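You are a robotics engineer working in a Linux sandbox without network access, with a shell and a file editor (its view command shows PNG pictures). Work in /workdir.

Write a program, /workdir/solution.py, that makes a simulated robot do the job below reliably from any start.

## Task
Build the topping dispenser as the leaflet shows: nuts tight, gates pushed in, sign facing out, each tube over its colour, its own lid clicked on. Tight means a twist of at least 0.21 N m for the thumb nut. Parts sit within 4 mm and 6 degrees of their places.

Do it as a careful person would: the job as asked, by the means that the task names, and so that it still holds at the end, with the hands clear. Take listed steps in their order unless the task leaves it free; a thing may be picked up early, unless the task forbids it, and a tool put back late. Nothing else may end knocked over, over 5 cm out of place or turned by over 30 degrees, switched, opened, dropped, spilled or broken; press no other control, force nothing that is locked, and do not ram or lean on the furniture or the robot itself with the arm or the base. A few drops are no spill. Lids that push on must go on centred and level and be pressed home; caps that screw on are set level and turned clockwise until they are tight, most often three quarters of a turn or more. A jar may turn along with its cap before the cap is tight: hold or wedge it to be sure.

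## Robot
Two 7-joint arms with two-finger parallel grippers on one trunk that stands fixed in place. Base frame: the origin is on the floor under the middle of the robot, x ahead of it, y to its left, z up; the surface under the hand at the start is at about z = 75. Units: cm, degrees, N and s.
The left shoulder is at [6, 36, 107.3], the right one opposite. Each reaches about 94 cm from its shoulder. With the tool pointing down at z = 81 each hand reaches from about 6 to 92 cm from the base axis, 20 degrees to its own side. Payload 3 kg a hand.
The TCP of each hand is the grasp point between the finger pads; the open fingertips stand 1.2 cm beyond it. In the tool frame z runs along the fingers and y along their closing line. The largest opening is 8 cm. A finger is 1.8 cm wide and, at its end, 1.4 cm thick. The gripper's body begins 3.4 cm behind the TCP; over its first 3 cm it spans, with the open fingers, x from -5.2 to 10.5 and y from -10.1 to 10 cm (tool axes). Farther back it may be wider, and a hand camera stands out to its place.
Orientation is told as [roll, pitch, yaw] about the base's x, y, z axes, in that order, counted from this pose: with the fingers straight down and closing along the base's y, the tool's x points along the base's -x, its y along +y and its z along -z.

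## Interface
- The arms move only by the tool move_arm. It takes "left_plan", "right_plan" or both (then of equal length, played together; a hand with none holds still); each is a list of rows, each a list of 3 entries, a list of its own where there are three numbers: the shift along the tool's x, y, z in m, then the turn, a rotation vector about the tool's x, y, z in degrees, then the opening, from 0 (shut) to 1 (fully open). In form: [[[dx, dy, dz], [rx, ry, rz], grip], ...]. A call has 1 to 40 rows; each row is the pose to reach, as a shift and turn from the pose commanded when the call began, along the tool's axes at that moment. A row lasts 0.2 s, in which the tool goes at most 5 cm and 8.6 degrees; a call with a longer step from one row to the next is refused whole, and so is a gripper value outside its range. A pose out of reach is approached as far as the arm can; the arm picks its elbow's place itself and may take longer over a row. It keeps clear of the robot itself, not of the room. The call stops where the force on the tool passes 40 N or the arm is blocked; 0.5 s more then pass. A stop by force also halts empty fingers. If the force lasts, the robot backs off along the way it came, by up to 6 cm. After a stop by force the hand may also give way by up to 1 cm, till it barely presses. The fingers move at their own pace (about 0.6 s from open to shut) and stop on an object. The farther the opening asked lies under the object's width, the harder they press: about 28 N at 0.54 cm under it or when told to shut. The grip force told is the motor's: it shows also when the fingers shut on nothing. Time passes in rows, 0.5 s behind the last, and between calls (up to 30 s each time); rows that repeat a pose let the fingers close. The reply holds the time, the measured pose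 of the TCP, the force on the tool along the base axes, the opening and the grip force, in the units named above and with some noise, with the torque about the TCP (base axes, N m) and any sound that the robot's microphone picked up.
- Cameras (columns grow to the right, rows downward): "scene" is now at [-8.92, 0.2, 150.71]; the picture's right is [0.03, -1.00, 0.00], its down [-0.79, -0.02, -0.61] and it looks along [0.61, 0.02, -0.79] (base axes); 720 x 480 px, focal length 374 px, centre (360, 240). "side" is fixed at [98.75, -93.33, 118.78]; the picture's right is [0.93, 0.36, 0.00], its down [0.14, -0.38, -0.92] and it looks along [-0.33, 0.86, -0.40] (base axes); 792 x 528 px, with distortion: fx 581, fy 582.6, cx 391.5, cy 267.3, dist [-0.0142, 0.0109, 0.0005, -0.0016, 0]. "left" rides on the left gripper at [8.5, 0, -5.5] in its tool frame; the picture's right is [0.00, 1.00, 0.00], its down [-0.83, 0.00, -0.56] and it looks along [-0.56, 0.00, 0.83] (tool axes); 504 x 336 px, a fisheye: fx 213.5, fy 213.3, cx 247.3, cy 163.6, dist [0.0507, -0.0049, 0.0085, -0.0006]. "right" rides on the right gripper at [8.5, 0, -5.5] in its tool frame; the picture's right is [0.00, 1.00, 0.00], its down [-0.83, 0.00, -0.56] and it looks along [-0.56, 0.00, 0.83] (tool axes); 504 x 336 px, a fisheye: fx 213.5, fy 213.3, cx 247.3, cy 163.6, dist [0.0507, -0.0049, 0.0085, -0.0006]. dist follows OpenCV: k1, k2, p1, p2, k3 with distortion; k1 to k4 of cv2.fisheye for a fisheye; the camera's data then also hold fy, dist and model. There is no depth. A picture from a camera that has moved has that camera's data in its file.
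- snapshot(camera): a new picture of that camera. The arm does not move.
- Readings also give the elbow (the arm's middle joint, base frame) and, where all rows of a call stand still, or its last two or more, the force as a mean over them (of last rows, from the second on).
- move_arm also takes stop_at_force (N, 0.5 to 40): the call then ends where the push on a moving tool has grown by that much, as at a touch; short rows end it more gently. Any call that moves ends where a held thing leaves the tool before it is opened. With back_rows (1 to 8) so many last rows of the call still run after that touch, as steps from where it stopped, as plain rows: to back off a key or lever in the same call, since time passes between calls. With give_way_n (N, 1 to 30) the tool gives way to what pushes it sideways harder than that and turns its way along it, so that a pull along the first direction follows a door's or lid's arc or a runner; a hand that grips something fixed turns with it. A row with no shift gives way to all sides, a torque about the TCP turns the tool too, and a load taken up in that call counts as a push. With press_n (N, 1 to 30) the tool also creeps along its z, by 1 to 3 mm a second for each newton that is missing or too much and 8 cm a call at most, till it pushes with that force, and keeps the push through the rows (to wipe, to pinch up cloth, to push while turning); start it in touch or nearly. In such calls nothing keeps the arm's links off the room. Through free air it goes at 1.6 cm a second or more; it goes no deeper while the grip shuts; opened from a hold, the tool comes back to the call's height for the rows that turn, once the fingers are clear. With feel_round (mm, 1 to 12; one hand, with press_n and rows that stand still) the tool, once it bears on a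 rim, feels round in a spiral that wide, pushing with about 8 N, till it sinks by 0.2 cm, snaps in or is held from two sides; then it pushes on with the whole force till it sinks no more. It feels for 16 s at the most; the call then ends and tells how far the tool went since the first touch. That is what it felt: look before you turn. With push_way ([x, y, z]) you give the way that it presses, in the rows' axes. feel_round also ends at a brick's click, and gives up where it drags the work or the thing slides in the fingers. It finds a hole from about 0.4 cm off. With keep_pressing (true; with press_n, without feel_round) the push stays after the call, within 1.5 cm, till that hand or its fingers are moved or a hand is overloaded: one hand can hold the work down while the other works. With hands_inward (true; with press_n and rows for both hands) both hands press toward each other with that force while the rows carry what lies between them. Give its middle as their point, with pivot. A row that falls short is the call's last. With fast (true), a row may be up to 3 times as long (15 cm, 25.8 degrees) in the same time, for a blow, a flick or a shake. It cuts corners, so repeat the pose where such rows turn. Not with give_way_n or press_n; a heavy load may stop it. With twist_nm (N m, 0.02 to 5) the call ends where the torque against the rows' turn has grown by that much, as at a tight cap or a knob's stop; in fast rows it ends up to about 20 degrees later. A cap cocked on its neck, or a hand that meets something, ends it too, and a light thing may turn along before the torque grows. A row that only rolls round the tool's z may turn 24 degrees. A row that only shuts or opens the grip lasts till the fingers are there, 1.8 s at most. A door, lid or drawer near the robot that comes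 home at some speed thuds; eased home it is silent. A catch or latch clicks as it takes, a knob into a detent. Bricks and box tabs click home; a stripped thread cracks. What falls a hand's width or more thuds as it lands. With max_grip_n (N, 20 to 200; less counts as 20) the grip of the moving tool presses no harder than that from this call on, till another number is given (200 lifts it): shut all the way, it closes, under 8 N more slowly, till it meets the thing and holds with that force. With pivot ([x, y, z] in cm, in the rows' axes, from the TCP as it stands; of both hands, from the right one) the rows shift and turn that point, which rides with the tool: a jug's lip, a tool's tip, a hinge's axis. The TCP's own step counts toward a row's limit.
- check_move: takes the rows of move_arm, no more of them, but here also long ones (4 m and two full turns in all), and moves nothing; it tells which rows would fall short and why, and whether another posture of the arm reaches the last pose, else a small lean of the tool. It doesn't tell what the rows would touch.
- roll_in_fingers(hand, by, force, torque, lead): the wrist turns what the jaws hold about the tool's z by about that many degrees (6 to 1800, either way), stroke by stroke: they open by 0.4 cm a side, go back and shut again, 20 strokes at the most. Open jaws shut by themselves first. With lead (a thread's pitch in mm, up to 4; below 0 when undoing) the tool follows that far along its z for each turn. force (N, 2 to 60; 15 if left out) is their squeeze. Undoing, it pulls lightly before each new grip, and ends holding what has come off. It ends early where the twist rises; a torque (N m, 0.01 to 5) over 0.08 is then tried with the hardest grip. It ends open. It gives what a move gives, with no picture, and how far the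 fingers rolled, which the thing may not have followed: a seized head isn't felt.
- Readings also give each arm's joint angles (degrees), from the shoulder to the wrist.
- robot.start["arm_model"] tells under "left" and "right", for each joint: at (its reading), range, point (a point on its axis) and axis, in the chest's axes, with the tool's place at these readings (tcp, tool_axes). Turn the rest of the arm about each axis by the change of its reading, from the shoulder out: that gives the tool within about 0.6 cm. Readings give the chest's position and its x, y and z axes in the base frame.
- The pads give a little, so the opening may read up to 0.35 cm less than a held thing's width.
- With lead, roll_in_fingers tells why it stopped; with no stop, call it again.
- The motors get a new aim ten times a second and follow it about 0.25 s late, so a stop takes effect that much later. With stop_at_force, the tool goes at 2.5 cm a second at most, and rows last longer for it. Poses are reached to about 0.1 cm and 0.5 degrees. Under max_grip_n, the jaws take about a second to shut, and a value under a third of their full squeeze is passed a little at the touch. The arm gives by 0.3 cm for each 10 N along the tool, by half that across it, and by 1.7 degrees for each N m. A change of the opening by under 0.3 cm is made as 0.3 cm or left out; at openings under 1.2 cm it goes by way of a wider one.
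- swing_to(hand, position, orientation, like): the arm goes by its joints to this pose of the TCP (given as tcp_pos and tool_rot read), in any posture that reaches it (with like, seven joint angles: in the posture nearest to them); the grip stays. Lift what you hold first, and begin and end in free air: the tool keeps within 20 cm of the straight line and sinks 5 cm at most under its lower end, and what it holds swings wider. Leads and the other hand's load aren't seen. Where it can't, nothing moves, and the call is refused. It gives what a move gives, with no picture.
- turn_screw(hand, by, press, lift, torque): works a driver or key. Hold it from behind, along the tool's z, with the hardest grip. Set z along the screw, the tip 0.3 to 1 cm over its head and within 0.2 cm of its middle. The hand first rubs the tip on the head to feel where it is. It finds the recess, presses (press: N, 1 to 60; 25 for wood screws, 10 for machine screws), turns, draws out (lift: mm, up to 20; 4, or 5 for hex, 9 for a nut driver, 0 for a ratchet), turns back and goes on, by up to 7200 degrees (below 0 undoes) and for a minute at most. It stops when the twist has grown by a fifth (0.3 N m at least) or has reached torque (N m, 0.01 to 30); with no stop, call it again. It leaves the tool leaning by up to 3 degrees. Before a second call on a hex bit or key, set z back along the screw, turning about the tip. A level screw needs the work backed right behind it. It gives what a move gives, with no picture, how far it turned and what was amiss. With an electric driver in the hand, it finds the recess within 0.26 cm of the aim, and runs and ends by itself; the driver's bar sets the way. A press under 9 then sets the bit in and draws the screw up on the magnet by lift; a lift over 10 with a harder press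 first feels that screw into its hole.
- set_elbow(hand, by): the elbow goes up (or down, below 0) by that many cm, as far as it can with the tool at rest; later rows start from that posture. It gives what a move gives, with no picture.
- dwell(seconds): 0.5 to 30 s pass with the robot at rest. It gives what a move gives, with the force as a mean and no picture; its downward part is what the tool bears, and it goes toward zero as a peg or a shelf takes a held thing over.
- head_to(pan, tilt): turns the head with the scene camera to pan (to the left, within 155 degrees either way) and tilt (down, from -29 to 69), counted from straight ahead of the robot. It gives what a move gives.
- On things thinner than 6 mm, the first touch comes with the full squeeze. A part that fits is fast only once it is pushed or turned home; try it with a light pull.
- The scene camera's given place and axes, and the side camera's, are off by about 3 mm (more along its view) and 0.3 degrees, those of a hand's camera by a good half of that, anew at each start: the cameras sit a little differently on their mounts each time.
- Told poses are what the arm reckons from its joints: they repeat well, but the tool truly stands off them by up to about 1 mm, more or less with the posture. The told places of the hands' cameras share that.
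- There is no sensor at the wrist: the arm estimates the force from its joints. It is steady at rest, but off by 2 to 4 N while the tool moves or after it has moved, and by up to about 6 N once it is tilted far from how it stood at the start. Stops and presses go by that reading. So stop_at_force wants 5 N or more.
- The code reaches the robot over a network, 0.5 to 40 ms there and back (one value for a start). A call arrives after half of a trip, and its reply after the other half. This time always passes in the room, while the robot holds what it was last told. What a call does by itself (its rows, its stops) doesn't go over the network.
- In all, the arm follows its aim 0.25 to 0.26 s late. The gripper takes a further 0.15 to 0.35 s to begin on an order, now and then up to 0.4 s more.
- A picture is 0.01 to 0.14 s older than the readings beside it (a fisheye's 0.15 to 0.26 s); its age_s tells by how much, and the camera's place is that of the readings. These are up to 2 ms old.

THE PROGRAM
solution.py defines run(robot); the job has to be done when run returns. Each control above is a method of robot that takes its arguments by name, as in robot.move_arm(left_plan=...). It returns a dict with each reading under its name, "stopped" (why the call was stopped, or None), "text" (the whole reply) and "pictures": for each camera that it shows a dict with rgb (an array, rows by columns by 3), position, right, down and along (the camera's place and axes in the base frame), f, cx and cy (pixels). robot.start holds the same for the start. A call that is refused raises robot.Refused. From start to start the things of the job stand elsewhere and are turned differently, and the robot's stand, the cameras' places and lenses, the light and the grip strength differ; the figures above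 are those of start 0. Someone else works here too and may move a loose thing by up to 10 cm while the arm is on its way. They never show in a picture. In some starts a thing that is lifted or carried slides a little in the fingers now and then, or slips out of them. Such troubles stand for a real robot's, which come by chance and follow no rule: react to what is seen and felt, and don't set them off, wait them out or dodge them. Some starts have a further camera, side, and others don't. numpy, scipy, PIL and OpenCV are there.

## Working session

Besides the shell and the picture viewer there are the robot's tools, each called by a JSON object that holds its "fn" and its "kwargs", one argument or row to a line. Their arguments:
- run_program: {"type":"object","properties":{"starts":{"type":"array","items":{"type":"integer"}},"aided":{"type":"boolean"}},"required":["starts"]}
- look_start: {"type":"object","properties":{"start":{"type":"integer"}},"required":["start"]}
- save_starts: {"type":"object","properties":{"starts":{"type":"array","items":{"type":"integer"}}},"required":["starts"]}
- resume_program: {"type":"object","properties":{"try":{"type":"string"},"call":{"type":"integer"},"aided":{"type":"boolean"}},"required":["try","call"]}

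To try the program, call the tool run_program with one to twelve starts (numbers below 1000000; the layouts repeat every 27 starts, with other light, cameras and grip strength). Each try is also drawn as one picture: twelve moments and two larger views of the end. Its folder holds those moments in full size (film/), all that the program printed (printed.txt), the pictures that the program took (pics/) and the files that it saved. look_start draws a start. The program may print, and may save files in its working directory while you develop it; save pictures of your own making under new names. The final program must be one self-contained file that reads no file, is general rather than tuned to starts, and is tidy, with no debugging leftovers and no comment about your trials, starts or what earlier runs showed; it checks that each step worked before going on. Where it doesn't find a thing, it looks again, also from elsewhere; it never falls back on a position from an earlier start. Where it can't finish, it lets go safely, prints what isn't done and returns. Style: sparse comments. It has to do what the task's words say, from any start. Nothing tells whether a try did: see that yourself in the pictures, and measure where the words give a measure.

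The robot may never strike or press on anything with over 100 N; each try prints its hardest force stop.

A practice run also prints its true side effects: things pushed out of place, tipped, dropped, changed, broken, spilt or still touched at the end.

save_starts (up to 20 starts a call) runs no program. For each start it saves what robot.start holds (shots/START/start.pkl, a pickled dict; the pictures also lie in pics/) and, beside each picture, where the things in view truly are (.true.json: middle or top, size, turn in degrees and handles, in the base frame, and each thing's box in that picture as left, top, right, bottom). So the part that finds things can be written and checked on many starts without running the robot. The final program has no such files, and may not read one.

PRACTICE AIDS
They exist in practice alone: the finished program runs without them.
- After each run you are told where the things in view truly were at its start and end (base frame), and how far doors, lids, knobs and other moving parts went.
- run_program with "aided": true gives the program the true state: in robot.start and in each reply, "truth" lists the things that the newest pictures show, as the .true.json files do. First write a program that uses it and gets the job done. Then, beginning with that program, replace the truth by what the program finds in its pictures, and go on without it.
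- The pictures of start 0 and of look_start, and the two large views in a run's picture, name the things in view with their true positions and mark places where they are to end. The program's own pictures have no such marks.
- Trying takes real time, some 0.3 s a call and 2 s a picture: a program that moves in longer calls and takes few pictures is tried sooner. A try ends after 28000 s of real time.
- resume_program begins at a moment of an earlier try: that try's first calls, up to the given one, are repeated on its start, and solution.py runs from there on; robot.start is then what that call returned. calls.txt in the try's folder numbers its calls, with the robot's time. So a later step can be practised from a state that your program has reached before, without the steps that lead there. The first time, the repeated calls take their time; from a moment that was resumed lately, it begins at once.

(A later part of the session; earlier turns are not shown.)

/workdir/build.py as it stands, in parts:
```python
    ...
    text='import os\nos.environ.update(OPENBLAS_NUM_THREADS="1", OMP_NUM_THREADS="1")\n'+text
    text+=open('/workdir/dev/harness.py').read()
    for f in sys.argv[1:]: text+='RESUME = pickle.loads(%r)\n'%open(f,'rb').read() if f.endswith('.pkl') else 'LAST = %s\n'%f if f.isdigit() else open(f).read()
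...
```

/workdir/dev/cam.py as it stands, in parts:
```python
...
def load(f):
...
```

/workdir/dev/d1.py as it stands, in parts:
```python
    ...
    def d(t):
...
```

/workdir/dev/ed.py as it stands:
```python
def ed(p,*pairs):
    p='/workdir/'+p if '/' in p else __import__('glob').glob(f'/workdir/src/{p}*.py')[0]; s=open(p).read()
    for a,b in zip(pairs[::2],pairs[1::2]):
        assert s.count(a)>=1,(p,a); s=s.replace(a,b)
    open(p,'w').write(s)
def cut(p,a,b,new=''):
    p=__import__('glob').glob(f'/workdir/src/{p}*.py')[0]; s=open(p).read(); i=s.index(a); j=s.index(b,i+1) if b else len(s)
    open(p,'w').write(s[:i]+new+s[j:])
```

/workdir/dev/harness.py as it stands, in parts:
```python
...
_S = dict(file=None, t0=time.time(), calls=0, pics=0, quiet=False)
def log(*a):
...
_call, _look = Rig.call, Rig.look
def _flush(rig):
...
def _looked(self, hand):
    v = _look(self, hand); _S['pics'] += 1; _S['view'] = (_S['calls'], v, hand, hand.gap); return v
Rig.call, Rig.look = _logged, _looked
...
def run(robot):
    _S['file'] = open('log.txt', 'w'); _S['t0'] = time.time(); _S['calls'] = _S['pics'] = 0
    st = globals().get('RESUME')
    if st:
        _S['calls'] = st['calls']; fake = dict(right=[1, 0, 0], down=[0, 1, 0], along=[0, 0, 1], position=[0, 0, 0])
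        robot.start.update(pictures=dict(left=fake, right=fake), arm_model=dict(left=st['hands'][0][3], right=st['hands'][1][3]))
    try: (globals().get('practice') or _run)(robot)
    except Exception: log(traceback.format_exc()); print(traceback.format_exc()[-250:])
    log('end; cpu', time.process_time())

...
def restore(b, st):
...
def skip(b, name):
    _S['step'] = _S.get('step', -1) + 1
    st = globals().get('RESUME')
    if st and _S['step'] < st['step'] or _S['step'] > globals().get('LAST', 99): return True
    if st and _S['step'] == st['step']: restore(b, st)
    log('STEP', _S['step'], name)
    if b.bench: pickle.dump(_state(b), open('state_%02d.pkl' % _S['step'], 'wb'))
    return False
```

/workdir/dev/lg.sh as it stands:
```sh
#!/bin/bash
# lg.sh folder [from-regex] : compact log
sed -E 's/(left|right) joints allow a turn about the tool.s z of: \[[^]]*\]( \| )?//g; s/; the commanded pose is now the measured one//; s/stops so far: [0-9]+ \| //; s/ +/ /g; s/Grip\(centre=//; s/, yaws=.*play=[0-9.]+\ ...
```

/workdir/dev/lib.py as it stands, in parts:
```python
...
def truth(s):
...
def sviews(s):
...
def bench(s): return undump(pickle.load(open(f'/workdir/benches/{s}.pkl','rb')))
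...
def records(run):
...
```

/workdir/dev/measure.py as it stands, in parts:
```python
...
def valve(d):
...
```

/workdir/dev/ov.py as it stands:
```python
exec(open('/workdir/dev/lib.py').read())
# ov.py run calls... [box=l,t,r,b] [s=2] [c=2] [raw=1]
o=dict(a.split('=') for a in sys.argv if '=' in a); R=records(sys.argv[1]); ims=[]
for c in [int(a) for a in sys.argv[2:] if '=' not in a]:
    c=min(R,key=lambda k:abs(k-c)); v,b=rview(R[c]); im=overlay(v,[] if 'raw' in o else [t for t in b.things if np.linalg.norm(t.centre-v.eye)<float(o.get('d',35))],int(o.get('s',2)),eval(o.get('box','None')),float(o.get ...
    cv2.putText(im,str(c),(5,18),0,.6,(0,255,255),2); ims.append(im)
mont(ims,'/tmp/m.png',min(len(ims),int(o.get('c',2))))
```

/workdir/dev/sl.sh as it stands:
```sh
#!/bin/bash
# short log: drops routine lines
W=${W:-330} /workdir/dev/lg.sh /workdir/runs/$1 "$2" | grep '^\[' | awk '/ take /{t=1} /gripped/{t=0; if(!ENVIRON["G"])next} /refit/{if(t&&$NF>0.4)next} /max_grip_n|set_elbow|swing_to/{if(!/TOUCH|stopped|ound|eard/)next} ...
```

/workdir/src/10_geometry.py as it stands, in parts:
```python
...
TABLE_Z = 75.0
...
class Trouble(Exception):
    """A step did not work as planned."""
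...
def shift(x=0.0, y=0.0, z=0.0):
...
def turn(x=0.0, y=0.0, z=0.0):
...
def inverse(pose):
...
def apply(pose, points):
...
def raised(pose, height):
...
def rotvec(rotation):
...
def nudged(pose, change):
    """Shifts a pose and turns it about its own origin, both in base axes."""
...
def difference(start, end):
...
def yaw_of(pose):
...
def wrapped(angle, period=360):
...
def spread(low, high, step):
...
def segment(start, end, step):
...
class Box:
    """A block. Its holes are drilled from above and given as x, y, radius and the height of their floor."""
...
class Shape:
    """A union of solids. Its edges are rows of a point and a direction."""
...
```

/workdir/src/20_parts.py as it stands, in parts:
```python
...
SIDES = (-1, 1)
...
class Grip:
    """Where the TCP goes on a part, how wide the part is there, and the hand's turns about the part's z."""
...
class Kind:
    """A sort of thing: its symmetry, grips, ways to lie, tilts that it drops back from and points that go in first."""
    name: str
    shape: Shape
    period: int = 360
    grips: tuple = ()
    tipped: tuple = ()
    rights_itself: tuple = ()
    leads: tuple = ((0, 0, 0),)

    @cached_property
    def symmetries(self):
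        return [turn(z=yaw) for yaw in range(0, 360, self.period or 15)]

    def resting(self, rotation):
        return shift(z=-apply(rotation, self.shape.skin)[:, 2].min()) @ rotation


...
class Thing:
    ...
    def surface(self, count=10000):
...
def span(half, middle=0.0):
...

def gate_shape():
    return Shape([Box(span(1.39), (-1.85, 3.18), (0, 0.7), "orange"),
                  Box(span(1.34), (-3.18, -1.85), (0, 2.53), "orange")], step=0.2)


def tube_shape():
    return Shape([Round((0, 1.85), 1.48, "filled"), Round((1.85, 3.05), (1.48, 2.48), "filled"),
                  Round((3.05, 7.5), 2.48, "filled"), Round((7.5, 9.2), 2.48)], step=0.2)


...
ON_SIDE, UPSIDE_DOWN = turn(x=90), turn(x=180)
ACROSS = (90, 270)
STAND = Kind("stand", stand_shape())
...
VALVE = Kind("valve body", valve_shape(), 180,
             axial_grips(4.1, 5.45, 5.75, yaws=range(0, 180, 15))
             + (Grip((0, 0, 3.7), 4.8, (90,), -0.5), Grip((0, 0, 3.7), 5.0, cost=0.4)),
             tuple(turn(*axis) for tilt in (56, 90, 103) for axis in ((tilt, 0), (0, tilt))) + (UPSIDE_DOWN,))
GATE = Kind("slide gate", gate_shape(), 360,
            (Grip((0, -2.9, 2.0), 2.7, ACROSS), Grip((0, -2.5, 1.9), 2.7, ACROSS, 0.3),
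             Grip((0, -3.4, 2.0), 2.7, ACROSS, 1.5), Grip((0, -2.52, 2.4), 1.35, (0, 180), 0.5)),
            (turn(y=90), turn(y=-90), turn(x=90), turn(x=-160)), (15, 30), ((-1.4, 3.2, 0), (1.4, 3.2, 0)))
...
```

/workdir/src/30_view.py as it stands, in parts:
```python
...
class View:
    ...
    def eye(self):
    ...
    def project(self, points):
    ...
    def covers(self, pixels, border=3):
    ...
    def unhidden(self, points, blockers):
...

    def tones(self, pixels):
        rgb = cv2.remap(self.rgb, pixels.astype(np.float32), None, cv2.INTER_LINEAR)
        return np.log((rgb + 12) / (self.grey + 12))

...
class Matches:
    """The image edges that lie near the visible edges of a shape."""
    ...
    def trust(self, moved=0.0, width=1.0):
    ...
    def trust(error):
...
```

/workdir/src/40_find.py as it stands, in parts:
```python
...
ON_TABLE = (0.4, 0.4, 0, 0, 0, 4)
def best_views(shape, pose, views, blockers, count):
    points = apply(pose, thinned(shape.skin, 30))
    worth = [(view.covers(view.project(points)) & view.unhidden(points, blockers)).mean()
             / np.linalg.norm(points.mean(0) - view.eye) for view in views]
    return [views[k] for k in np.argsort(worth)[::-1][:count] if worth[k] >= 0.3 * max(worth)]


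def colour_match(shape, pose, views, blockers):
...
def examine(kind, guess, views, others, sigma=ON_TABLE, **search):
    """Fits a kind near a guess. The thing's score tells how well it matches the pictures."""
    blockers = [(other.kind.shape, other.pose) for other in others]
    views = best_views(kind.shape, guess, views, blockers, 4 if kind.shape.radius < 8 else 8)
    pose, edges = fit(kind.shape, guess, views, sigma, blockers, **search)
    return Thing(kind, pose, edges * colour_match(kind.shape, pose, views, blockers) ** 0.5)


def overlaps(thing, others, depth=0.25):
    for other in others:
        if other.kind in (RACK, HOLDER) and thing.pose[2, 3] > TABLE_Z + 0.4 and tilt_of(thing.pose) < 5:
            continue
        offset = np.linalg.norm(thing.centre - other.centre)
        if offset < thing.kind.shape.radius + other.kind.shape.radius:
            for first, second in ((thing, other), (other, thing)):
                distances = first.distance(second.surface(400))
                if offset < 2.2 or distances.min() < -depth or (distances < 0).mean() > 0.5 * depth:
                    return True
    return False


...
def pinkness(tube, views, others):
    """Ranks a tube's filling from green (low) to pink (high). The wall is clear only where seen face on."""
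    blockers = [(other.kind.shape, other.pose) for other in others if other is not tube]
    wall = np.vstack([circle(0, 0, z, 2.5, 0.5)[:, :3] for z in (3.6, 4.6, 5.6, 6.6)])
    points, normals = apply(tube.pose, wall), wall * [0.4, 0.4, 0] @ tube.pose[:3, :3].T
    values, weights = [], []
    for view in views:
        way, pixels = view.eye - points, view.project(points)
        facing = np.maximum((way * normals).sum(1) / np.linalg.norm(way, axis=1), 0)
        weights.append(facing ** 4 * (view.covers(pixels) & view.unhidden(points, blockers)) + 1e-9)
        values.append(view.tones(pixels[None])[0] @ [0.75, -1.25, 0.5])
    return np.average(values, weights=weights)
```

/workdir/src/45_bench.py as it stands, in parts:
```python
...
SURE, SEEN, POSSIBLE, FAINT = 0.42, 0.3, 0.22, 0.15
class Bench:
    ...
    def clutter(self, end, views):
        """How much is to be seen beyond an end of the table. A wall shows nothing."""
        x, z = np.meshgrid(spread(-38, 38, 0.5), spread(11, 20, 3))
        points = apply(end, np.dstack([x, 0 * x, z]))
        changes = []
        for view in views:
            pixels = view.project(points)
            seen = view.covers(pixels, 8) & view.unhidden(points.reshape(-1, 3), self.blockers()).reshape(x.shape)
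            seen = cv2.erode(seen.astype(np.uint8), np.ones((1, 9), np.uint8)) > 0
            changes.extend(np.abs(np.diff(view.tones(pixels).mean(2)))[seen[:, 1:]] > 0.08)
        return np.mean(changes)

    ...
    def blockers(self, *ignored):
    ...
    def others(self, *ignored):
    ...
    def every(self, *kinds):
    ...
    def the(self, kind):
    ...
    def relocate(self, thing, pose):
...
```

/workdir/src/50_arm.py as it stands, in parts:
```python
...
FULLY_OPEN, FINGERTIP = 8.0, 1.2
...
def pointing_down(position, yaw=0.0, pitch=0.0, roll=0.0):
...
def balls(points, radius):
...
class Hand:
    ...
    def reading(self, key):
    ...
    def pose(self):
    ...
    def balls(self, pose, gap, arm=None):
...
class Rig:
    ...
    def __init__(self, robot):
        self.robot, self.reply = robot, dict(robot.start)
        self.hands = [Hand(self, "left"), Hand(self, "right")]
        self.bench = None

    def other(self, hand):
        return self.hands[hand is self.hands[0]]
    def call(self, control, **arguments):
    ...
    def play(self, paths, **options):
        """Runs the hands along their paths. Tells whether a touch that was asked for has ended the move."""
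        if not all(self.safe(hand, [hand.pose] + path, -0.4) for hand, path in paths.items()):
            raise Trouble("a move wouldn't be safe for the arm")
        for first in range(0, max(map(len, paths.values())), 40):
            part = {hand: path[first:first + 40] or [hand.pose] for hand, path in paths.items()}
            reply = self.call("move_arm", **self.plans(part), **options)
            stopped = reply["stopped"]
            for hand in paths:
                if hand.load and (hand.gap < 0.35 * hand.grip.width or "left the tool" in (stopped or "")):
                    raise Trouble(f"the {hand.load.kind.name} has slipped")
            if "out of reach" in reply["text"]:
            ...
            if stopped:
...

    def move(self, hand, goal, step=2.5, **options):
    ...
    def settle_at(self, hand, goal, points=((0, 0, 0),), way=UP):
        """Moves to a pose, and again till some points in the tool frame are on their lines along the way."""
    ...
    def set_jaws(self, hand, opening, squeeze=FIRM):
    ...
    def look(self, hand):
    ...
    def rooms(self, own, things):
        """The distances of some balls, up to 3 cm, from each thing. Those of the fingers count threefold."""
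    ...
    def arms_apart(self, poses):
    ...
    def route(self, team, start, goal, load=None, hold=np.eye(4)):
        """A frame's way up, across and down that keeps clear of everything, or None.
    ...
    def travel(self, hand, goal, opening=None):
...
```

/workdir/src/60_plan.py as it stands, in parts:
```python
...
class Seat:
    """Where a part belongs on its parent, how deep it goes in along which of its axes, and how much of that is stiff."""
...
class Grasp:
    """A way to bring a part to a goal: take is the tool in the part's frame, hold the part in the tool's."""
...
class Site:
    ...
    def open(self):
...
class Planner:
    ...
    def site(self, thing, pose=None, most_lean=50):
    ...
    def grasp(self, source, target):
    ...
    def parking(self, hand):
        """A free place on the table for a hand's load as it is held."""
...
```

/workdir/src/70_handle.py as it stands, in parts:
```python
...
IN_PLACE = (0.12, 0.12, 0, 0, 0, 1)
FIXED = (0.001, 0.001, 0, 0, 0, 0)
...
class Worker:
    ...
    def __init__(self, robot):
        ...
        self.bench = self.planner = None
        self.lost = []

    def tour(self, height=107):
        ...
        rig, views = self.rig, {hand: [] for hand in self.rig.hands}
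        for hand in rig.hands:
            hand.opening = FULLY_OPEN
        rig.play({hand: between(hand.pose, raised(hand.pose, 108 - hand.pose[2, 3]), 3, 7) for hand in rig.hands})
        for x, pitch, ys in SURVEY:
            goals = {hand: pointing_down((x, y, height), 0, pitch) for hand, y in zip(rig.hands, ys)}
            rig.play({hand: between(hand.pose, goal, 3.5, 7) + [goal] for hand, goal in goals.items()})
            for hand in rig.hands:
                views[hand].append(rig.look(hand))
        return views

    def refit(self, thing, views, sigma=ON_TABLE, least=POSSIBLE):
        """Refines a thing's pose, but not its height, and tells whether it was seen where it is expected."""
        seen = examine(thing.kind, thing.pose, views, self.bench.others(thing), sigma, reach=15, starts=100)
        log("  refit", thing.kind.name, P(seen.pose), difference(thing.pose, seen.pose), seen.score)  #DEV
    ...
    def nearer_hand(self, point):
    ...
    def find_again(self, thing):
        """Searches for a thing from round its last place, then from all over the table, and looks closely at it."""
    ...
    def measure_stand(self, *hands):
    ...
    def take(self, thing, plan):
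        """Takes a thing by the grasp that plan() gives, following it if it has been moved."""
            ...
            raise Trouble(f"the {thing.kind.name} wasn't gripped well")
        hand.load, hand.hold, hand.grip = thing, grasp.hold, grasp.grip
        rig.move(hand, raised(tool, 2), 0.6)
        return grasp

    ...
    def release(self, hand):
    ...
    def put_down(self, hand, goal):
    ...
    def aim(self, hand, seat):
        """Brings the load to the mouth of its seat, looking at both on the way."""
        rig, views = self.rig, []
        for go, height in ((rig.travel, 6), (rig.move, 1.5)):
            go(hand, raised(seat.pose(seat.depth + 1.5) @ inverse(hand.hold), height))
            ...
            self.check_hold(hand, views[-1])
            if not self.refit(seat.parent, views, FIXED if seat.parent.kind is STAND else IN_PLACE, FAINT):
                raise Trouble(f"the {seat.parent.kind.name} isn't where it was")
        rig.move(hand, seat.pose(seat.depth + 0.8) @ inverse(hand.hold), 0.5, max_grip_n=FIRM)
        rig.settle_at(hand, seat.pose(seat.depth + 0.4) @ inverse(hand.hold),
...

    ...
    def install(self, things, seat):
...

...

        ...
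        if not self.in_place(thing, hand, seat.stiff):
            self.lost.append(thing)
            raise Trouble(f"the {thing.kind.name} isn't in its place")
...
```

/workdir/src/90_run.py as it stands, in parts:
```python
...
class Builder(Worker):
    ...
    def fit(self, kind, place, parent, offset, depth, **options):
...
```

View /tmp/m.png

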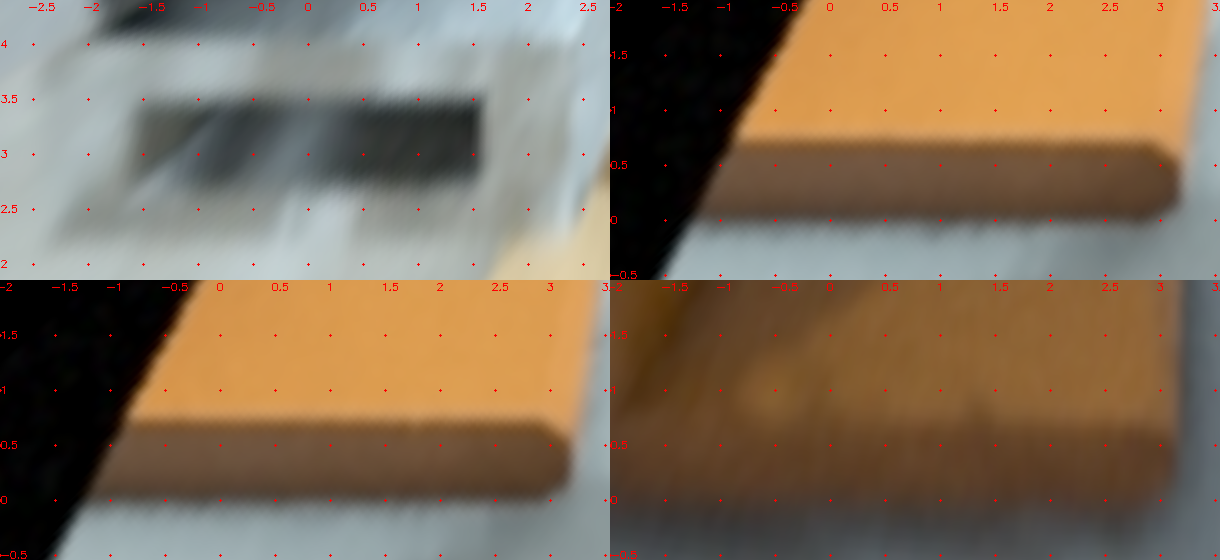

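```bash
cd /workdir && cat dev/d1.py; cat > /tmp/e.py <<'EOF'
exec(open('/workdir/dev/ed.py').read())
cut('20','def gate_shape','def tube_shape','''def gate_shape():
    return Shape([Box(span(1.39), (-1.85, 2.88), (0, 0.7), "orange"),
                  Box(span(1.39), (2.88, 3.19), (0.17, 0.53), drawn=False),
                  Box(span(1.36), (-3.18, -1.85), (0, 2.53), "orange")],
                 [segment((-1.39, 3.19, z), (1.39, 3.19, z), 0.2) for z in (0.17, 0.53)], step=0.2)


''')
ed('40','''def overlaps(''','''SLOT = Shape([Box(span(2.4), span(2.4), (2.2, 4.04), drawn=False)],
             [segment((-1.5, 2.45 * side, z), (1.5, 2.45 * side, z), 0.2) for side in SIDES for z in (2.68, 3.5)]
             + [segment((x, 2.45 * side, 2.7), (x, 2.45 * side, 3.5), 0.1) for side in SIDES for x in (-1.59, 1.59)], 0.2)


def slot_evidence(valve, views, blockers):
    """How clearly a valve body's slot is seen where its pose says. Otherwise it looks the same after a quarter turn."""
    matches = [Matches(view, SLOT, valve, 4, blockers) for view in views]
    return sum((match.trust(width=1.2) - 0.35 * match.weight).sum()
               * (10 / np.linalg.norm(match.view.eye - valve[:3, 3])) ** 2 for match in matches)


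def overlaps(''')
EOF
python /tmp/e.py; cat > /tmp/t.py <<'EOF'
exec(open('/workdir/dev/lib.py').read())
def dark(valve,views,blockers):
    tot=0
    for side in SIDES:
        pts=apply(valve,[[(x,2.45*side,z) for x in spread(-1.2,1.2,.3)] for z in (3.15,2.42,3.78)])
        for v in views:
            w=(v.eye-pts[0,4]); f=side*w@valve[:3,1]/(w@w)*10
            px=v.project(pts); seen=v.covers(px).all(0)&v.unhidden(pts[0],blockers)
            if f>0: t=v.tones(px).mean(2); tot+=f*f*(np.minimum(np.abs(t[1:].mean(0)-t[0]),.4)-.15)@seen
    return tot
for s in map(int,sys.argv[1:]):
    vs=sviews(s); b=bench(s); out=''
    for t in b.every(VALVE):
        tr=min([u for u in truth(s) if u['name']=='valve body'],key=lambda u:np.linalg.norm(u['centre']-t.centre))
        if tr['tilt']>5: continue
        bad=abs(wrapped(yaw_of(t.pose)-tr['yaw'],180))>45; bl=b.blockers(t); ps=[t.pose,t.pose@turn(z=90)][::-1 if bad else 1]
        e=[slot_evidence(p,vs,bl) for p in ps]; d=[dark(p,vs,bl) for p in ps]; x=[examine(VALVE,p,vs,b.others(t)).score for p in ps]
        out+=' | %s%.2f %.2f %.2f'%('*'*int(bad),e[0]-e[1],d[0]-d[1],x[0]-x[1])
    print(s,out)
EOF
(python /tmp/t.py $(seq 0 13) > /tmp/a) & python /tmp/t.py $(seq 14 26) > /tmp/b; wait; cat /tmp/a /tmp/b
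```

```text
exec(open('dev/lib.py').read())
for s in map(int,sys.argv[1:]):
    t0=time.time(); vs=sviews(s); T=truth(s); b=Bench(vs)
    def d(t):
        c=t.centre; hit=[u for u in T if NAMES[u['name']] is t.kind and np.hypot(*(c[:2]-u['centre'][:2]))<1.2]
        if hit: E.append(c[:2]-hit[0]['centre'][:2])
        return '' if t.score>.42 and (hit or t.kind not in NAMES.values()) else f"{t.kind.name[:4]}{100*t.score:.0f}"+('*' if hit else f"({c[0]:.0f},{c[1]:.0f})")+('T%d'%tilt_of(t.pose) if tilt_of(t.pose)>1 else '')+' '
    F=b.search(LARGE+SMALL,vs,b.things); E=[]; b.things+=F
    pk=[(min(T,key=lambda u:np.hypot(*(t.centre[:2]-u['centre'][:2])))['name'][:3],round(float(pinkness(t,vs,b.things)),2)) for t in b.every(TUBE)]
    print(s,'wall%.0f'%b.wall.pose[1,3],len(F),''.join(map(d,F)),np.abs(E).max(0),[v for k,v in sorted(pk)],'sign',[round(float(colourfulness(p@IN_HOLDER,vs,b.blockers())),1) for p in sorted((b.the(HOLDER).pose@turn(z=y) for y in(0,180)),key=lambda p:abs(wrapped(yaw_of(p)-[u for u in T if 'sign' in u['name']][0]['yaw'])))],flush=True)
    for t,f in zip(sorted(b.every(TUBE),key=lambda t:pinkness(t,vs,b.things)),('green','brown','pink')): t.flavour=f
    pickle.dump([(t.kind.name,t.pose,t.score,t.flavour) for t in [b.table,b.wall]+b.things],open(f'benches/{s}.pkl','wb'))Traceback (most recent call last):
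  File "/tmp/t.py", line 17, in <module>
    e=[slot_evidence(p,vs,bl) for p in ps]; d=[dark(p,vs,bl) for p in ps]; x=[examine(VALVE,p,vs,b.others(t)).score for p in ps]
       ~~~~~~~~~~~~~^^^^^^^^^
  File "/workdir/src/40_find.py", line 117, in slot_evidence
    matches = [Matches(view, SLOT, valve, 4, blockers) for view in views]
               ~~~~~~~^^^^^^^^^^^^^^^^^^^^^^^^^^^^^^^^
  File "/workdir/src/30_view.py", line 136, in __init__
    edges = PADS.lines[0] if shape is PADS else shape.outline(apply(inverse(pose), view.eye))
                                                ~~~~~~~~~~~~~^^^^^^^^^^^^^^^^^^^^^^^^^^^^^^^^
  File "/workdir/src/10_geometry.py", line 240, in outline
    edges = self.all_edges(eye)
  File "/workdir/src/10_geometry.py", line 237, in all_edges
    return np.vstack([self.creases] + flanks)
                      ^^^^^^^^^^^^
    val = self.func(instance)
  File "/workdir/src/10_geometry.py", line 228, in creases
    edges = np.vstack([edge for solid in self.solids if solid.drawn for edge in solid.edges(self.step)])
    return _nx.concatenate(arrs, 0, dtype=dtype, casting=casting)
           ~~~~~~~~~~~~~~~^^^^^^^^^^^^^^^^^^^^^^^^^^^^^^^^^^^^^^^
ValueError: need at least one array to concatenate
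Traceback (most recent call last):
  File "/tmp/t.py", line 17, in <module>
    e=[slot_evidence(p,vs,bl) for p in ps]; d=[dark(p,vs,bl) for p in ps]; x=[examine(VALVE,p,vs,b.others(t)).score for p in ps]
       ~~~~~~~~~~~~~^^^^^^^^^
  File "/workdir/src/40_find.py", line 117, in slot_evidence
    matches = [Matches(view, SLOT, valve, 4, blockers) for view in views]
               ~~~~~~~^^^^^^^^^^^^^^^^^^^^^^^^^^^^^^^^
  File "/workdir/src/30_view.py", line 136, in __init__
    edges = PADS.lines[0] if shape is PADS else shape.outline(apply(inverse(pose), view.eye))
                                                ~~~~~~~~~~~~~^^^^^^^^^^^^^^^^^^^^^^^^^^^^^^^^
  File "/workdir/src/10_geometry.py", line 240, in outline
    edges = self.all_edges(eye)
  File "/workdir/src/10_geometry.py", line 237, in all_edges
    return np.vstack([self.creases] + flanks)
                      ^^^^^^^^^^^^
  File "/workdir/src/10_geometry.py", line 228, in creases
    edges = np.vstack([edge for solid in self.solids if solid.drawn for edge in solid.edges(self.step)])
ValueError: need at least one array to concatenate
```

```bash
cd /workdir && sed -i "2i SLOT.creases=np.vstack(SLOT.lines)" /tmp/t.py; (python /tmp/t.py $(seq 0 13) > /tmp/a 2>&1) & python /tmp/t.py $(seq 14 26) > /tmp/b 2>&1; wait; cat /tmp/a /tmp/b | tail -30
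```

```text
0  | 0.48 0.19 0.03 | 0.69 0.13 0.03
1  | 0.33 0.13 0.04 | 0.44 0.08 0.06 | *0.29 0.09 0.04
2  | 0.18 0.04 0.04 | 0.27 0.13 0.03
3  | 0.56 0.09 0.06 | 0.28 0.02 0.05 | 0.38 0.06 0.05
4  | 0.10 0.04 0.04 | 0.16 0.06 0.02 | *-0.11 0.03 0.03
5  | 0.24 0.05 0.01 | 0.40 0.10 0.02 | 0.35 0.13 0.01
6  | 0.58 0.11 0.03 | 0.35 0.08 0.02 | *0.17 0.04 0.04
7  | *0.39 0.12 0.03 | *0.26 0.07 0.04 | *0.13 0.04 0.07
8  | 0.09 0.08 0.04 | 0.08 0.03 0.04 | *0.30 0.08 0.04
9  | 0.26 0.11 0.03 | 0.31 0.10 0.04 | *0.45 0.05 0.04
10  | 0.01 0.03 0.02 | 0.30 0.06 0.04 | 0.35 0.07 0.03
11  | 0.39 0.16 0.03 | 0.76 0.15 0.04 | *0.44 0.08 0.03
12  | 0.17 0.01 0.04 | 0.57 0.16 0.02
13  | 0.56 0.11 0.05 | 0.24 0.08 0.05 | 0.17 0.07 0.04
14  | 0.44 0.21 0.01 | 0.18 0.04 0.04 | 0.63 0.11 0.07
15  | 0.68 0.20 0.02 | *0.56 0.11 0.04 | *0.49 0.09 0.05
16  | 0.11 0.03 0.03 | *-0.10 0.00 0.02 | *0.13 0.09 0.03
17  | 0.54 0.03 0.06 | 0.39 0.04 0.06 | *0.26 0.06 0.05
18  | 0.64 0.16 0.05 | 0.11 0.01 0.04 | *0.40 0.11 0.06
19  | 0.27 0.13 0.04 | *0.35 0.08 0.05 | *0.21 0.11 0.07
20  | 0.91 0.17 0.05 | *0.48 0.08 0.03 | *0.37 0.07 0.06
21  | 0.44 0.06 0.04 | *0.48 0.07 0.05
22  | 0.44 0.12 0.02 | 0.34 0.06 0.02 | *-0.22 0.03 0.01
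23  | 0.54 0.10 0.02 | *0.39 0.07 0.06 | *-0.00 0.06 0.03
24  | 0.28 0.07 0.06 | *0.48 0.09 0.04 | *0.21 0.02 0.07
25  | 0.23 0.21 0.01 | *0.08 0.04 0.04 | 0.32 0.10 0.03
26  | 0.50 0.15 0.04 | 0.27 0.03 0.06 | *0.50 0.11 0.04
```

```bash
cd /workdir && cat > /tmp/e.py <<'EOF'
exec(open('/workdir/dev/ed.py').read())
cut('40','SLOT = Shape','def overlaps(')
ed('40','''    pose, edges = fit(kind.shape, guess, views, sigma, blockers, **search)
    return Thing(kind, pose, edges * colour_match(kind.shape, pose, views, blockers) ** 0.5)''',
'''    guesses = [guess] + [guess @ twin for twin in kind.twins if sigma is ON_TABLE]
    pose, edges = max((fit(kind.shape, each, views, sigma, blockers, **search) for each in guesses), key=lambda f: f[1])
    return Thing(kind, pose, edges * colour_match(kind.shape, pose, views, blockers) ** 0.5)''')
ed('20','''    """A sort of thing: its symmetry, grips, ways to lie, tilts that it drops back from and points that go in first."""
    name: str
    shape: Shape
    period: int = 360
    grips: tuple = ()
    tipped: tuple = ()
    rights_itself: tuple = ()
    leads: tuple = ((0, 0, 0),)
''','''    name: str
    shape: Shape
    period: int = 360  # of its symmetry about z, 0 if it is round
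    grips: tuple = ()
    tipped: tuple = ()  # other ways to lie than upright
    rights_itself: tuple = ()  # tilts from which it drops back upright
    leads: tuple = ((0, 0, 0),)  # the points that enter its seat first
    twins: tuple = ()  # turns after which it looks nearly the same
''','''(Grip((0, 0, 3.7), 4.8, (90,), -0.5), Grip((0, 0, 3.7), 5.0, cost=0.4)),''','''(Grip((0, 0, 3.7), 4.8, (90,), -3), Grip((0, 0, 3.7), 5.0, cost=-3)),''',
''' + (UPSIDE_DOWN,))
GATE''',''' + (UPSIDE_DOWN,),
             twins=(turn(z=90),))
GATE''','2.7, ACROSS','2.8, ACROSS')
ed('50','''                    raise Trouble(f"the {hand.load.kind.name} has slipped")''','''                    self.lost.append(hand.load)
                    hand.load = None
                    raise Trouble(f"the {self.lost[-1].kind.name} has slipped")''','''        self.bench = None

    def other''','''        self.bench, self.lost = None, []

    def other''')
ed('70','''        self.lost = []
''','','''self.lost.append(thing)''','''self.rig.lost.append(thing)''',
'''        hand.load, hand.hold, hand.grip = thing, grasp.hold, grasp.grip
''','''        miss = difference(np.eye(4), inverse(hand.pose) @ tool) * (1, 0, 1, 0, 1, 0)
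        hand.load, hand.hold, hand.grip = thing, nudged(np.eye(4), miss) @ grasp.hold, grasp.grip
''')
cut('70','''        for hand in rig.hands:
            thing = hand.load
''',None,'''        for hand in rig.hands:
            if hand.load:
                self.put_down(hand, self.planner.parking(hand))
            elif hand.opening < FULLY_OPEN:
                rig.set_jaws(hand, hand.gap + (hand.opening == 0))
                rig.move(hand, raised(hand.pose, 4), 1)
        for thing in rig.lost:
            self.bench.relocate(thing, raised(thing.pose, TABLE_Z - thing.surface()[:, 2].min()))
        self.measure_stand(self.nearer_hand(self.bench.the(STAND).centre))
        while rig.lost:
            self.find_again(rig.lost[-1])
            rig.lost.pop()
''')
ed('dev/harness.py',"""    if st and _S['step'] < st['step'] or _S['step'] > globals().get('LAST', 99): return True
""","""    if st and _S['step'] < st['step'] or _S['step'] > globals().get('LAST', 99) + 1 or _S['step'] in globals().get('SKIP', ()): return True
""","""'wb'))
    return False""","""'wb'))
    return _S['step'] > globals().get('LAST', 99)""")
EOF
python /tmp/e.py; echo "SKIP=(2,3,4,5,7,8,9,10)" > dev/short.py; python build.py dev/short.py 13
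```

```text
2229 lines
```

{"fn": "run_program", "kwargs": {
  "starts": [20]
}}

```text
start 20: the program ran to its end; ended at 241 s after 132 calls; force stops 0; side effects: none; picture: runs/026_start20/film.png
truly, at the start (base frame, cm): dispenser stand middle [61.7, 5.9, 80.9], turned 86.0 degrees; crumb tray middle [85.5, -11.4, 75.8], turned -5.0 degrees; dispenser bridge middle [49.6, 9.0, 75.8], turned 90.0 degrees; topping sign middle [63.8, -22.4, 76.9], turned 110.0 degrees; topping cup middle [51.3, -16.3, 76.6], turned 160.0 degrees; valve body middle [58.0, 31.2, 78.3], turned 90.0 degrees; slide gate middle [66.2, 60.9, 76.3], turned -81.0 degrees; chocolate chip tube middle [48.4, 58.9, 79.6], turned -172.0 degrees; topping cup middle [60.5, -44.6, 76.6], turned 173.0 degrees; valve body middle [78.7, 23.1, 77.7], turned -106.0 degrees; slide gate middle [83.0, 34.1, 76.3], turned 165.0 degrees; sprinkle tube middle [50.0, 31.2, 80.3], turned 90.0 degrees; topping cup middle [31.7, -37.4, 76.6], turned 137.0 degrees; valve body middle [69.8, 50.1, 77.7], turned 60.0 degrees; slide gate middle [69.7, 40.6, 76.3], turned -134.0 degrees; pistachio tube middle [40.2, 40.6, 79.6], turned 118.0 degrees
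truly, at the end (base frame, cm): dispenser stand middle [61.7, 5.9, 80.9], turned 86.0 degrees; crumb tray middle [85.5, -11.4, 75.8], turned -5.0 degrees; dispenser bridge middle [61.0, 5.9, 85.2], turned -94.0 degrees; topping sign middle [63.8, -22.4, 76.9], turned 110.0 degrees; topping cup middle [51.3, -16.3, 76.6], turned 160.0 degrees; valve body middle [61.5, 13.4, 86.2], turned 86.0 degrees; slide gate middle [66.2, 60.9, 76.3], turned -81.0 degrees; chocolate chip tube middle [48.4, 58.9, 79.6], turned -172.0 degrees; topping cup middle [60.5, -44.6, 76.6], turned 173.0 degrees; valve body middle [61.1, 5.8, 86.2], turned 86.0 degrees; slide gate middle [83.0, 34.1, 76.3], turned 165.0 degrees; sprinkle tube middle [50.0, 31.2, 80.3], turned 90.0 degrees; topping cup middle [31.7, -37.4, 76.6], turned 137.0 degrees; valve body middle [60.5, -1.7, 86.2], turned -94.0 degrees; slide gate middle [69.7, 40.6, 76.3], turned -134.0 degrees; pistachio tube middle [40.2, 40.6, 79.6], turned 118.0 degrees
```

```bash
cd /workdir && G=1 dev/sl.sh 026_start20 "STEP 11" | grep -v "refit bridge" | cut -c1-210 | head -60
```

```text
[63] STEP 11 valve body
[63] take valve body (69.79 50.11 75.00|-119.9) left (0, 0, 3.7) lean 0 -2.31
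[75] gripped 4.96 18.7 [-1. 1.2 .4] [0 .04 .01 -.17 .1 -.05]
[78] hold [-.02 0 ] .63 gap 4.96
[80] hold [-.01 0 ] .66 gap 4.96
[84] short -.01
[87] seated [0 -.09 .01 -.38 -.1 -.15] .63
[87] STEP 12 valve body
[87] take valve body (78.71 23.07 75.00|73.9) left (0, 0, 3.7) lean 0 -2.20
[97] gripped 4.96 18.2 [1. 2.7 0 ] [0 .01 0 .41 -.02 -.3 ]
[100] hold [-.06 0 ] .64 gap 4.96
[102] hold [0 .] .67 gap 4.96
[105] short -.01
[108] seated [ .04 -.04 -.03 -.46 .46 -.58] .62
[108] STEP 13 valve body
[108] take valve body (58.02 31.14 75.65|-90.4) left (0, 0, 5.45) lean 10 .84
[111] refit tube (49.99 31.24 75.65|0.0) [-.03 .04 0 0 0 .01] .25
[113] refit tube (50.01 31.24 75.65|0.0) [-.01 .04 0 0 0 .03] .23
[118] gripped 4.03 18.7 [-.1 1.6 -1. ] [-.03 0 .02 -.17 .1 .27]
[121] hold [-.01 .02] .39 SLID [ .85 0 -.04 0 9.01 0 ] .48 SLID [ .86 -.01 .21 .25 11.05 -.11] .54 gap 4.01
[123] hold [0 -.] .72 gap 4.01
[127] short -.04
[130] seated [ .05 -.06 -.04 -.63 -.64 .02] .69
[130] STEP 14 slide gate
[132] end; cpu 34.23
```

```bash
cd /workdir && cat > dev/p_gate.py <<'EOF'
def practice(robot):
    b=Builder(robot); restore(b,RESUME); rig=b.rig; pl=b.planner
    seat=Seat(b.fitted[VALVE,-1],shift(0,-.65,2.72),5.03,axis=(0,1,0))
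    direct=lambda t:pl.grasp(pl.site(t),pl.site(t,seat.pose(),20))
    g=min(b.bench.every(GATE),key=lambda t:(direct(t) or Grasp(99,*[0]*5)).cost)
    hand=b.take(g,lambda:direct(g)).hand; b.aim(hand,seat); o=rig.other(hand)
    mouth=apply(seat.parent.pose,(0,-3,3))
    for back,pitch,z in itertools.product((9,11,13,15,18),(35,25),(0,3)):
        pose=pointing_down(mouth+(1,-back,z),-90,pitch)
        ok=rig.route(o.alone,o.pose,pose) and rig.arms_apart({o:pose})>1 and rig.rooms(o.balls(pose,8),b.bench.things).min()>1
        if ok: break
    log('side',back,pitch,z,bool(ok))
    if ok: rig.travel(o,pose,8.); rig.look(o)
    def rep(n): log(n,(inverse(seat.pose())@hand.load.pose)[:3,3],rotvec(inverse(seat.pose())@hand.load.pose),'F',hand.reading('contact_force'),'T',hand.reading('ft_torque'))
    rep('start'); up=.2
    rig.settle_at(hand,raised(seat.pose(5.3),up)@inverse(hand.hold)); rep('up'); rig.look(o)
    for s in (4.9,4.6,4.2,3.5,2.5,1.5,.7,.3,0,-.2):
        t=rig.move(hand,raised(seat.pose(s),up if s>3 else up/2)@inverse(hand.hold),.1,stop_at_force=12); rep('%.1f %s'%(s,t))
        if s in (4.6,3.5,1.5,0): rig.look(o)
    b.release(hand); rig.look(o); rig.look(hand); rig.call('dwell',seconds=.5)
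EOF
python build.py dev/p_gate.py runs/026_start20/state_14.pkl
```

```text
2248 lines
```

{"fn": "resume_program", "kwargs": {
  "try": "026_start20",
  "call": 130
}}

```text
start 20: the program ran to its end; ended at 258 s after 13 calls; force stops 0; side effects: td gate2 is still touched; picture: runs/027_start20/film.png
truly, at the start (base frame, cm): dispenser stand middle [61.7, 5.9, 80.9], turned 86.0 degrees; crumb tray middle [85.5, -11.4, 75.8], turned -5.0 degrees; dispenser bridge middle [49.6, 9.0, 75.8], turned 90.0 degrees; topping sign middle [63.8, -22.4, 76.9], turned 110.0 degrees; topping cup middle [51.3, -16.3, 76.6], turned 160.0 degrees; valve body middle [58.0, 31.2, 78.3], turned 90.0 degrees; slide gate middle [66.2, 60.9, 76.3], turned -81.0 degrees; chocolate chip tube middle [48.4, 58.9, 79.6], turned -172.0 degrees; topping cup middle [60.5, -44.6, 76.6], turned 173.0 degrees; valve body middle [78.7, 23.1, 77.7], turned -106.0 degrees; slide gate middle [83.0, 34.1, 76.3], turned 165.0 degrees; sprinkle tube middle [50.0, 31.2, 80.3], turned 90.0 degrees; topping cup middle [31.7, -37.4, 76.6], turned 137.0 degrees; valve body middle [69.8, 50.1, 77.7], turned 60.0 degrees; slide gate middle [69.7, 40.6, 76.3], turned -134.0 degrees; pistachio tube middle [40.2, 40.6, 79.6], turned 118.0 degrees
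truly, at the end (base frame, cm): dispenser stand middle [61.7, 5.9, 80.9], turned 86.0 degrees; crumb tray middle [85.5, -11.4, 75.8], turned -5.0 degrees; dispenser bridge middle [61.0, 5.9, 85.2], turned -94.0 degrees; topping sign middle [63.8, -22.4, 76.9], turned 110.0 degrees; topping cup middle [51.3, -16.3, 76.6], turned 160.0 degrees; valve body middle [61.5, 13.4, 86.2], turned 86.0 degrees; slide gate middle [66.2, 60.9, 76.3], turned -81.0 degrees; chocolate chip tube middle [48.4, 58.9, 79.6], turned -172.0 degrees; topping cup middle [60.5, -44.6, 76.6], turned 173.0 degrees; valve body middle [61.1, 5.8, 86.2], turned 86.0 degrees; slide gate middle [83.0, 34.1, 76.3], turned 165.0 degrees; sprinkle tube middle [50.0, 31.2, 80.3], turned 90.0 degrees; topping cup middle [31.7, -37.4, 76.6], turned 137.0 degrees; valve body middle [60.5, -1.7, 86.2], turned -94.0 degrees; slide gate middle [67.8, -2.3, 93.4], turned 88.0 degrees; pistachio tube middle [40.2, 40.6, 79.6], turned 118.0 degrees
nd,seat); o=rig.other(hand)
                                          ~~~~~^^^^^^^^^^^
  File "solution.py", line 1798, in aim
    raise Trouble(f"the {seat.parent.kind.name} isn't where it was")
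<run_path>.Trouble: the valve body isn't where it was
```

```bash
cd /workdir && G=1 dev/sl.sh 027_start20 | cut -c1-210 | head -60; python -c "
exec(open('/workdir/dev/lib.py').read()); print([(k,r['hand']) for k,r in records('027_start20').items()])"
```

```text
[130] take slide gate (69.78 40.59 75.00|-133.8) left (0, -3.4, 2.0) lean 0 2.47
[140] gripped 2.81 18.4 [ .1 1.3 -1.1] [ .02 -.02 .03 .07 .21 .15]
[143] hold [.02 .01] .65 gap 2.81
[143] refit valve body (60.55 -1.79 83.40|86.4) [0 0 0 0 0 .] .00
[143] Traceback (most recent call last):
[143] end; cpu 2.23
[(133, 'left'), (135, 'left')]
```

```bash
cd /workdir && cat > /tmp/e.py <<'EOF'
exec(open('/workdir/dev/ed.py').read())
ed('30','''    def tones(self''','''    def sees(self, points, blockers):
        return self.covers(self.project(points)) & self.unhidden(points, blockers)

    def tones(self''')
ed('40','''    worth = [(view.covers(view.project(points)) & view.unhidden(points, blockers)).mean()
             / np.linalg.norm(points.mean(0) - view.eye) for view in views]''','''    worth = [view.sees(points, blockers).mean() / np.linalg.norm(points.mean(0) - view.eye) for view in views]''',
'''        pixels = view.project(points)
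        seen = view.covers(pixels) & view.unhidden(points, blockers)
''','''        pixels, seen = view.project(points), view.sees(points, blockers)
''','''        pixels = view.project(points)
        pink, green = view.tones(pixels) @ [1, -1, 0]
        seen = view.covers(pixels).all(0) & view.unhidden(points[0], blockers) & view.unhidden(points[1], blockers)
''','''        pink, green = view.tones(view.project(points)) @ [1, -1, 0]
        seen = view.sees(points[0], blockers) & view.sees(points[1], blockers)
''','(view.covers(pixels) & view.unhidden(points, blockers))','view.sees(points, blockers)')
ed('70','''            if not self.refit(seat.parent, views, FIXED if seat.parent.kind is STAND else IN_PLACE, FAINT):
                raise Trouble(f"the {seat.parent.kind.name} isn't where it was")
''','''            if (views[-1].sees(parent.surface(100), self.bench.blockers(parent)).mean() > 0.25
                    and not self.refit(parent, views, FIXED if parent.kind is STAND else IN_PLACE, FAINT)):
                raise Trouble(f"the {parent.kind.name} isn't where it was")
''','''        rig, views = self.rig, []
        for go,''','''        rig, parent, views = self.rig, seat.parent, []
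        for go,''')
ed('dev/harness.py',"    log('end; cpu'","    if 'rig' in _S: _flush(_S['rig'])\n    log('end; cpu'","    v = _look(self, hand);","    v = _look(self, hand); _S['rig'] = self;")
EOF
python /tmp/e.py; python build.py dev/p_gate.py runs/026_start20/state_14.pkl
```

```text
2250 lines
```

{"fn": "resume_program", "kwargs": {
  "try": "026_start20",
  "call": 130
}}

```text
start 20: the program ran to its end; ended at 305 s after 41 calls; force stops 0; side effects: none; picture: runs/028_start20/film.png
truly, at the start (base frame, cm): dispenser stand middle [61.7, 5.9, 80.9], turned 86.0 degrees; crumb tray middle [85.5, -11.4, 75.8], turned -5.0 degrees; dispenser bridge middle [49.6, 9.0, 75.8], turned 90.0 degrees; topping sign middle [63.8, -22.4, 76.9], turned 110.0 degrees; topping cup middle [51.3, -16.3, 76.6], turned 160.0 degrees; valve body middle [58.0, 31.2, 78.3], turned 90.0 degrees; slide gate middle [66.2, 60.9, 76.3], turned -81.0 degrees; chocolate chip tube middle [48.4, 58.9, 79.6], turned -172.0 degrees; topping cup middle [60.5, -44.6, 76.6], turned 173.0 degrees; valve body middle [78.7, 23.1, 77.7], turned -106.0 degrees; slide gate middle [83.0, 34.1, 76.3], turned 165.0 degrees; sprinkle tube middle [50.0, 31.2, 80.3], turned 90.0 degrees; topping cup middle [31.7, -37.4, 76.6], turned 137.0 degrees; valve body middle [69.8, 50.1, 77.7], turned 60.0 degrees; slide gate middle [69.7, 40.6, 76.3], turned -134.0 degrees; pistachio tube middle [40.2, 40.6, 79.6], turned 118.0 degrees
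truly, at the end (base frame, cm): dispenser stand middle [61.7, 5.9, 80.9], turned 86.0 degrees; crumb tray middle [85.5, -11.4, 75.8], turned -5.0 degrees; dispenser bridge middle [60.9, 6.0, 85.2], turned -94.0 degrees; topping sign middle [63.8, -22.4, 76.9], turned 110.0 degrees; topping cup middle [51.3, -16.3, 76.6], turned 160.0 degrees; valve body middle [61.4, 13.5, 86.2], turned 86.0 degrees; slide gate middle [66.2, 60.9, 76.3], turned -81.0 degrees; chocolate chip tube middle [48.4, 58.9, 79.6], turned -172.0 degrees; topping cup middle [60.5, -44.6, 76.6], turned 173.0 degrees; valve body middle [61.0, 5.9, 86.2], turned 86.0 degrees; slide gate middle [83.0, 34.1, 76.3], turned 165.0 degrees; sprinkle tube middle [50.0, 31.2, 80.3], turned 90.0 degrees; topping cup middle [31.7, -37.4, 76.6], turned 137.0 degrees; valve body middle [60.4, -1.6, 86.2], turned -93.0 degrees; slide gate middle [64.2, -1.8, 87.4], turned 87.0 degrees; pistachio tube middle [40.2, 40.6, 79.6], turned 118.0 degrees
```

```bash
cd /workdir && G=1 dev/sl.sh 028_start20 | cut -c1-210 | head -60; python -c "
exec(open('/workdir/dev/lib.py').read()); print([(k,r['hand']) for k,r in records('028_start20').items()])"
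```

```text
[130] take slide gate (69.78 40.59 75.00|-133.8) left (0, -3.4, 2.0) lean 0 2.47
[140] gripped 2.81 18.5 [-.1 .9 1.5] [-.02 -.01 0 .07 .07 -.29]
[143] hold [-.09 .01] .50 SLID [-.14 .01 -.18 0 -4.3 0 ] .56 SLID [-.18 .02 -.15 .02 -4.34 -.22] .50 gap 2.81
[145] hold [.02 0 ] .58 SLID [.09 0 .15 0 2.68 0 ] .64 SLID [-.08 0 .23 .06 2.51 -.02] .61 gap 2.81
[145] refit valve body (60.49 -1.76 83.40|86.5) [-.06 .02 0 0 0 .05] .64
[148] side 13 35 0 True
[150] start [ .04 -5.45 .02] [ .12 -.2 -.17] F [ .3 -.6 .1]
[151] up [-.03 -5.29 .15] [-.48 .3 -.08] F [-.9 .8 -2.2]
[153] 4.9 False [-.03 -4.9 .15] [ .02 -.2 .33] F [ .7 -.4 .4]
[154] 4.6 False [ 0 -4.63 .21] [ .22 -.2 .03] F [ 1.9 .3 -.7]
[156] 4.2 False [ .01 -4.37 .35] [.42 .2 .22] F [ 8.7 -.5 -1.9]
[157] {'saf': 12} left [68.37, -2.06, 88.57] F [1.2, -.6, 2.1] gap 2.81 TOUCH
[157] 3.5 True [ .11 -3.81 .42] [.62 .11 1.13] F [ 1.2 -.6 2.1]
[159] {'saf': 12} left [68.3, -1.99, 88.65] F [2.6, -.9, .8] gap 2.81 TOUCH
[159] 2.5 True [ .18 -3.74 .49] [.32 .2 .92] F [ 2.6 -.9 .8]
[160] {'saf': 12} left [68.05, -1.95, 88.56] F [3.4, -.3, .2] gap 2.81 TOUCH
[160] 1.5 True [ .21 -3.49 .4 ] [.32 .2 .92] F [ 3.4 -.3 .2]
[162] {'saf': 12} left [67.86, -1.97, 88.59] F [-.5, -.1, .7] gap 2.81 TOUCH
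[162] .7 True [ .2 -3.31 .42] [.22 .1 .63] F [-.5 -.1 .7]
[163] {'saf': 12} left [67.73, -1.97, 88.6] F [.2, .8, .0] gap 2.81 TOUCH
[163] .3 True [ .2 -3.17 .44] [.32 .2 .42] F [.2 .8 0 ]
[164] {'saf': 12} left [67.69, -1.97, 88.58] F [2.4, -.4, 1.8] gap 2.81 TOUCH
[164] .0 True [ .2 -3.15 .39] [-.08 .3 .32] F [ 2.4 -.4 1.8]
[166] {'saf': 12} left [67.46, -1.95, 88.54] F [1.3, -.3, 1.6] gap 2.81 TOUCH
[166] -.2 True [ .23 -2.9 .38] [ .32 -.2 .13] F [ 1.3 -.3 1.6]
[171] dwell {'seconds': .5} right [64.08, -14.64, 86.42] F [.2, -1.4, 2.9] gap 8.01 
[171] end; cpu 12.91
[(133, 'left'), (135, 'left'), (143, 'left'), (145, 'left'), (150, 'right'), (152, 'right'), (155, 'right'), (158, 'right'), (161, 'right'), (165, 'right'), (169, 'right'), (170, 'left')]
```

```bash
cd /workdir && python dev/ov.py 028_start20 150 152 155 158 165 169 box=190,60,330,160 s=5 c=2 raw=1; cp /tmp/m.png /tmp/m1.png; python dev/ov.py 028_start20 150 145 s=1 c=2 
```

```text
(no output)
```

View /tmp/m.png

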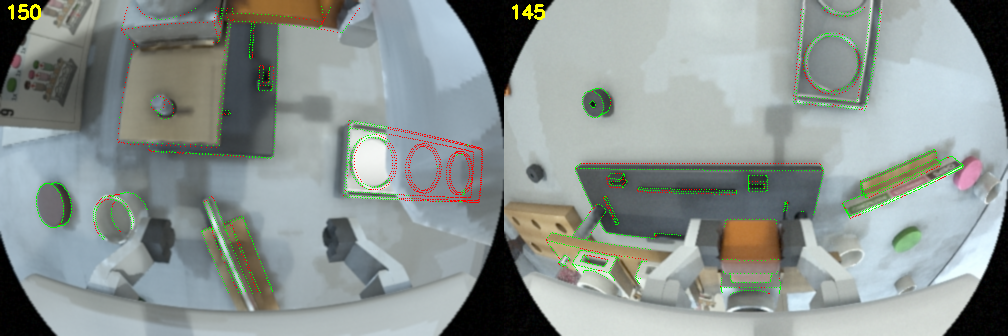

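```bash
cd /workdir && python dev/ov.py 028_start20 150 152 155 158 165 169 box=110,0,380,70 s=3 c=2 raw=1; python - <<'EOF'
import cv2,numpy as np
a=cv2.imread('/tmp/m.png'); import os; os.system('python /workdir/dev/ov.py 028_start20 143 145 170 box=160,170,340,320 s=3 c=3'); b=cv2.imread('/tmp/m.png'); w=min(a.shape[1],b.shape[1]); cv2.imwrite('/tmp/m.png',np.vstack([a[:,:w],b[:,:w]]))
EOF
```

```text
(no output)
```

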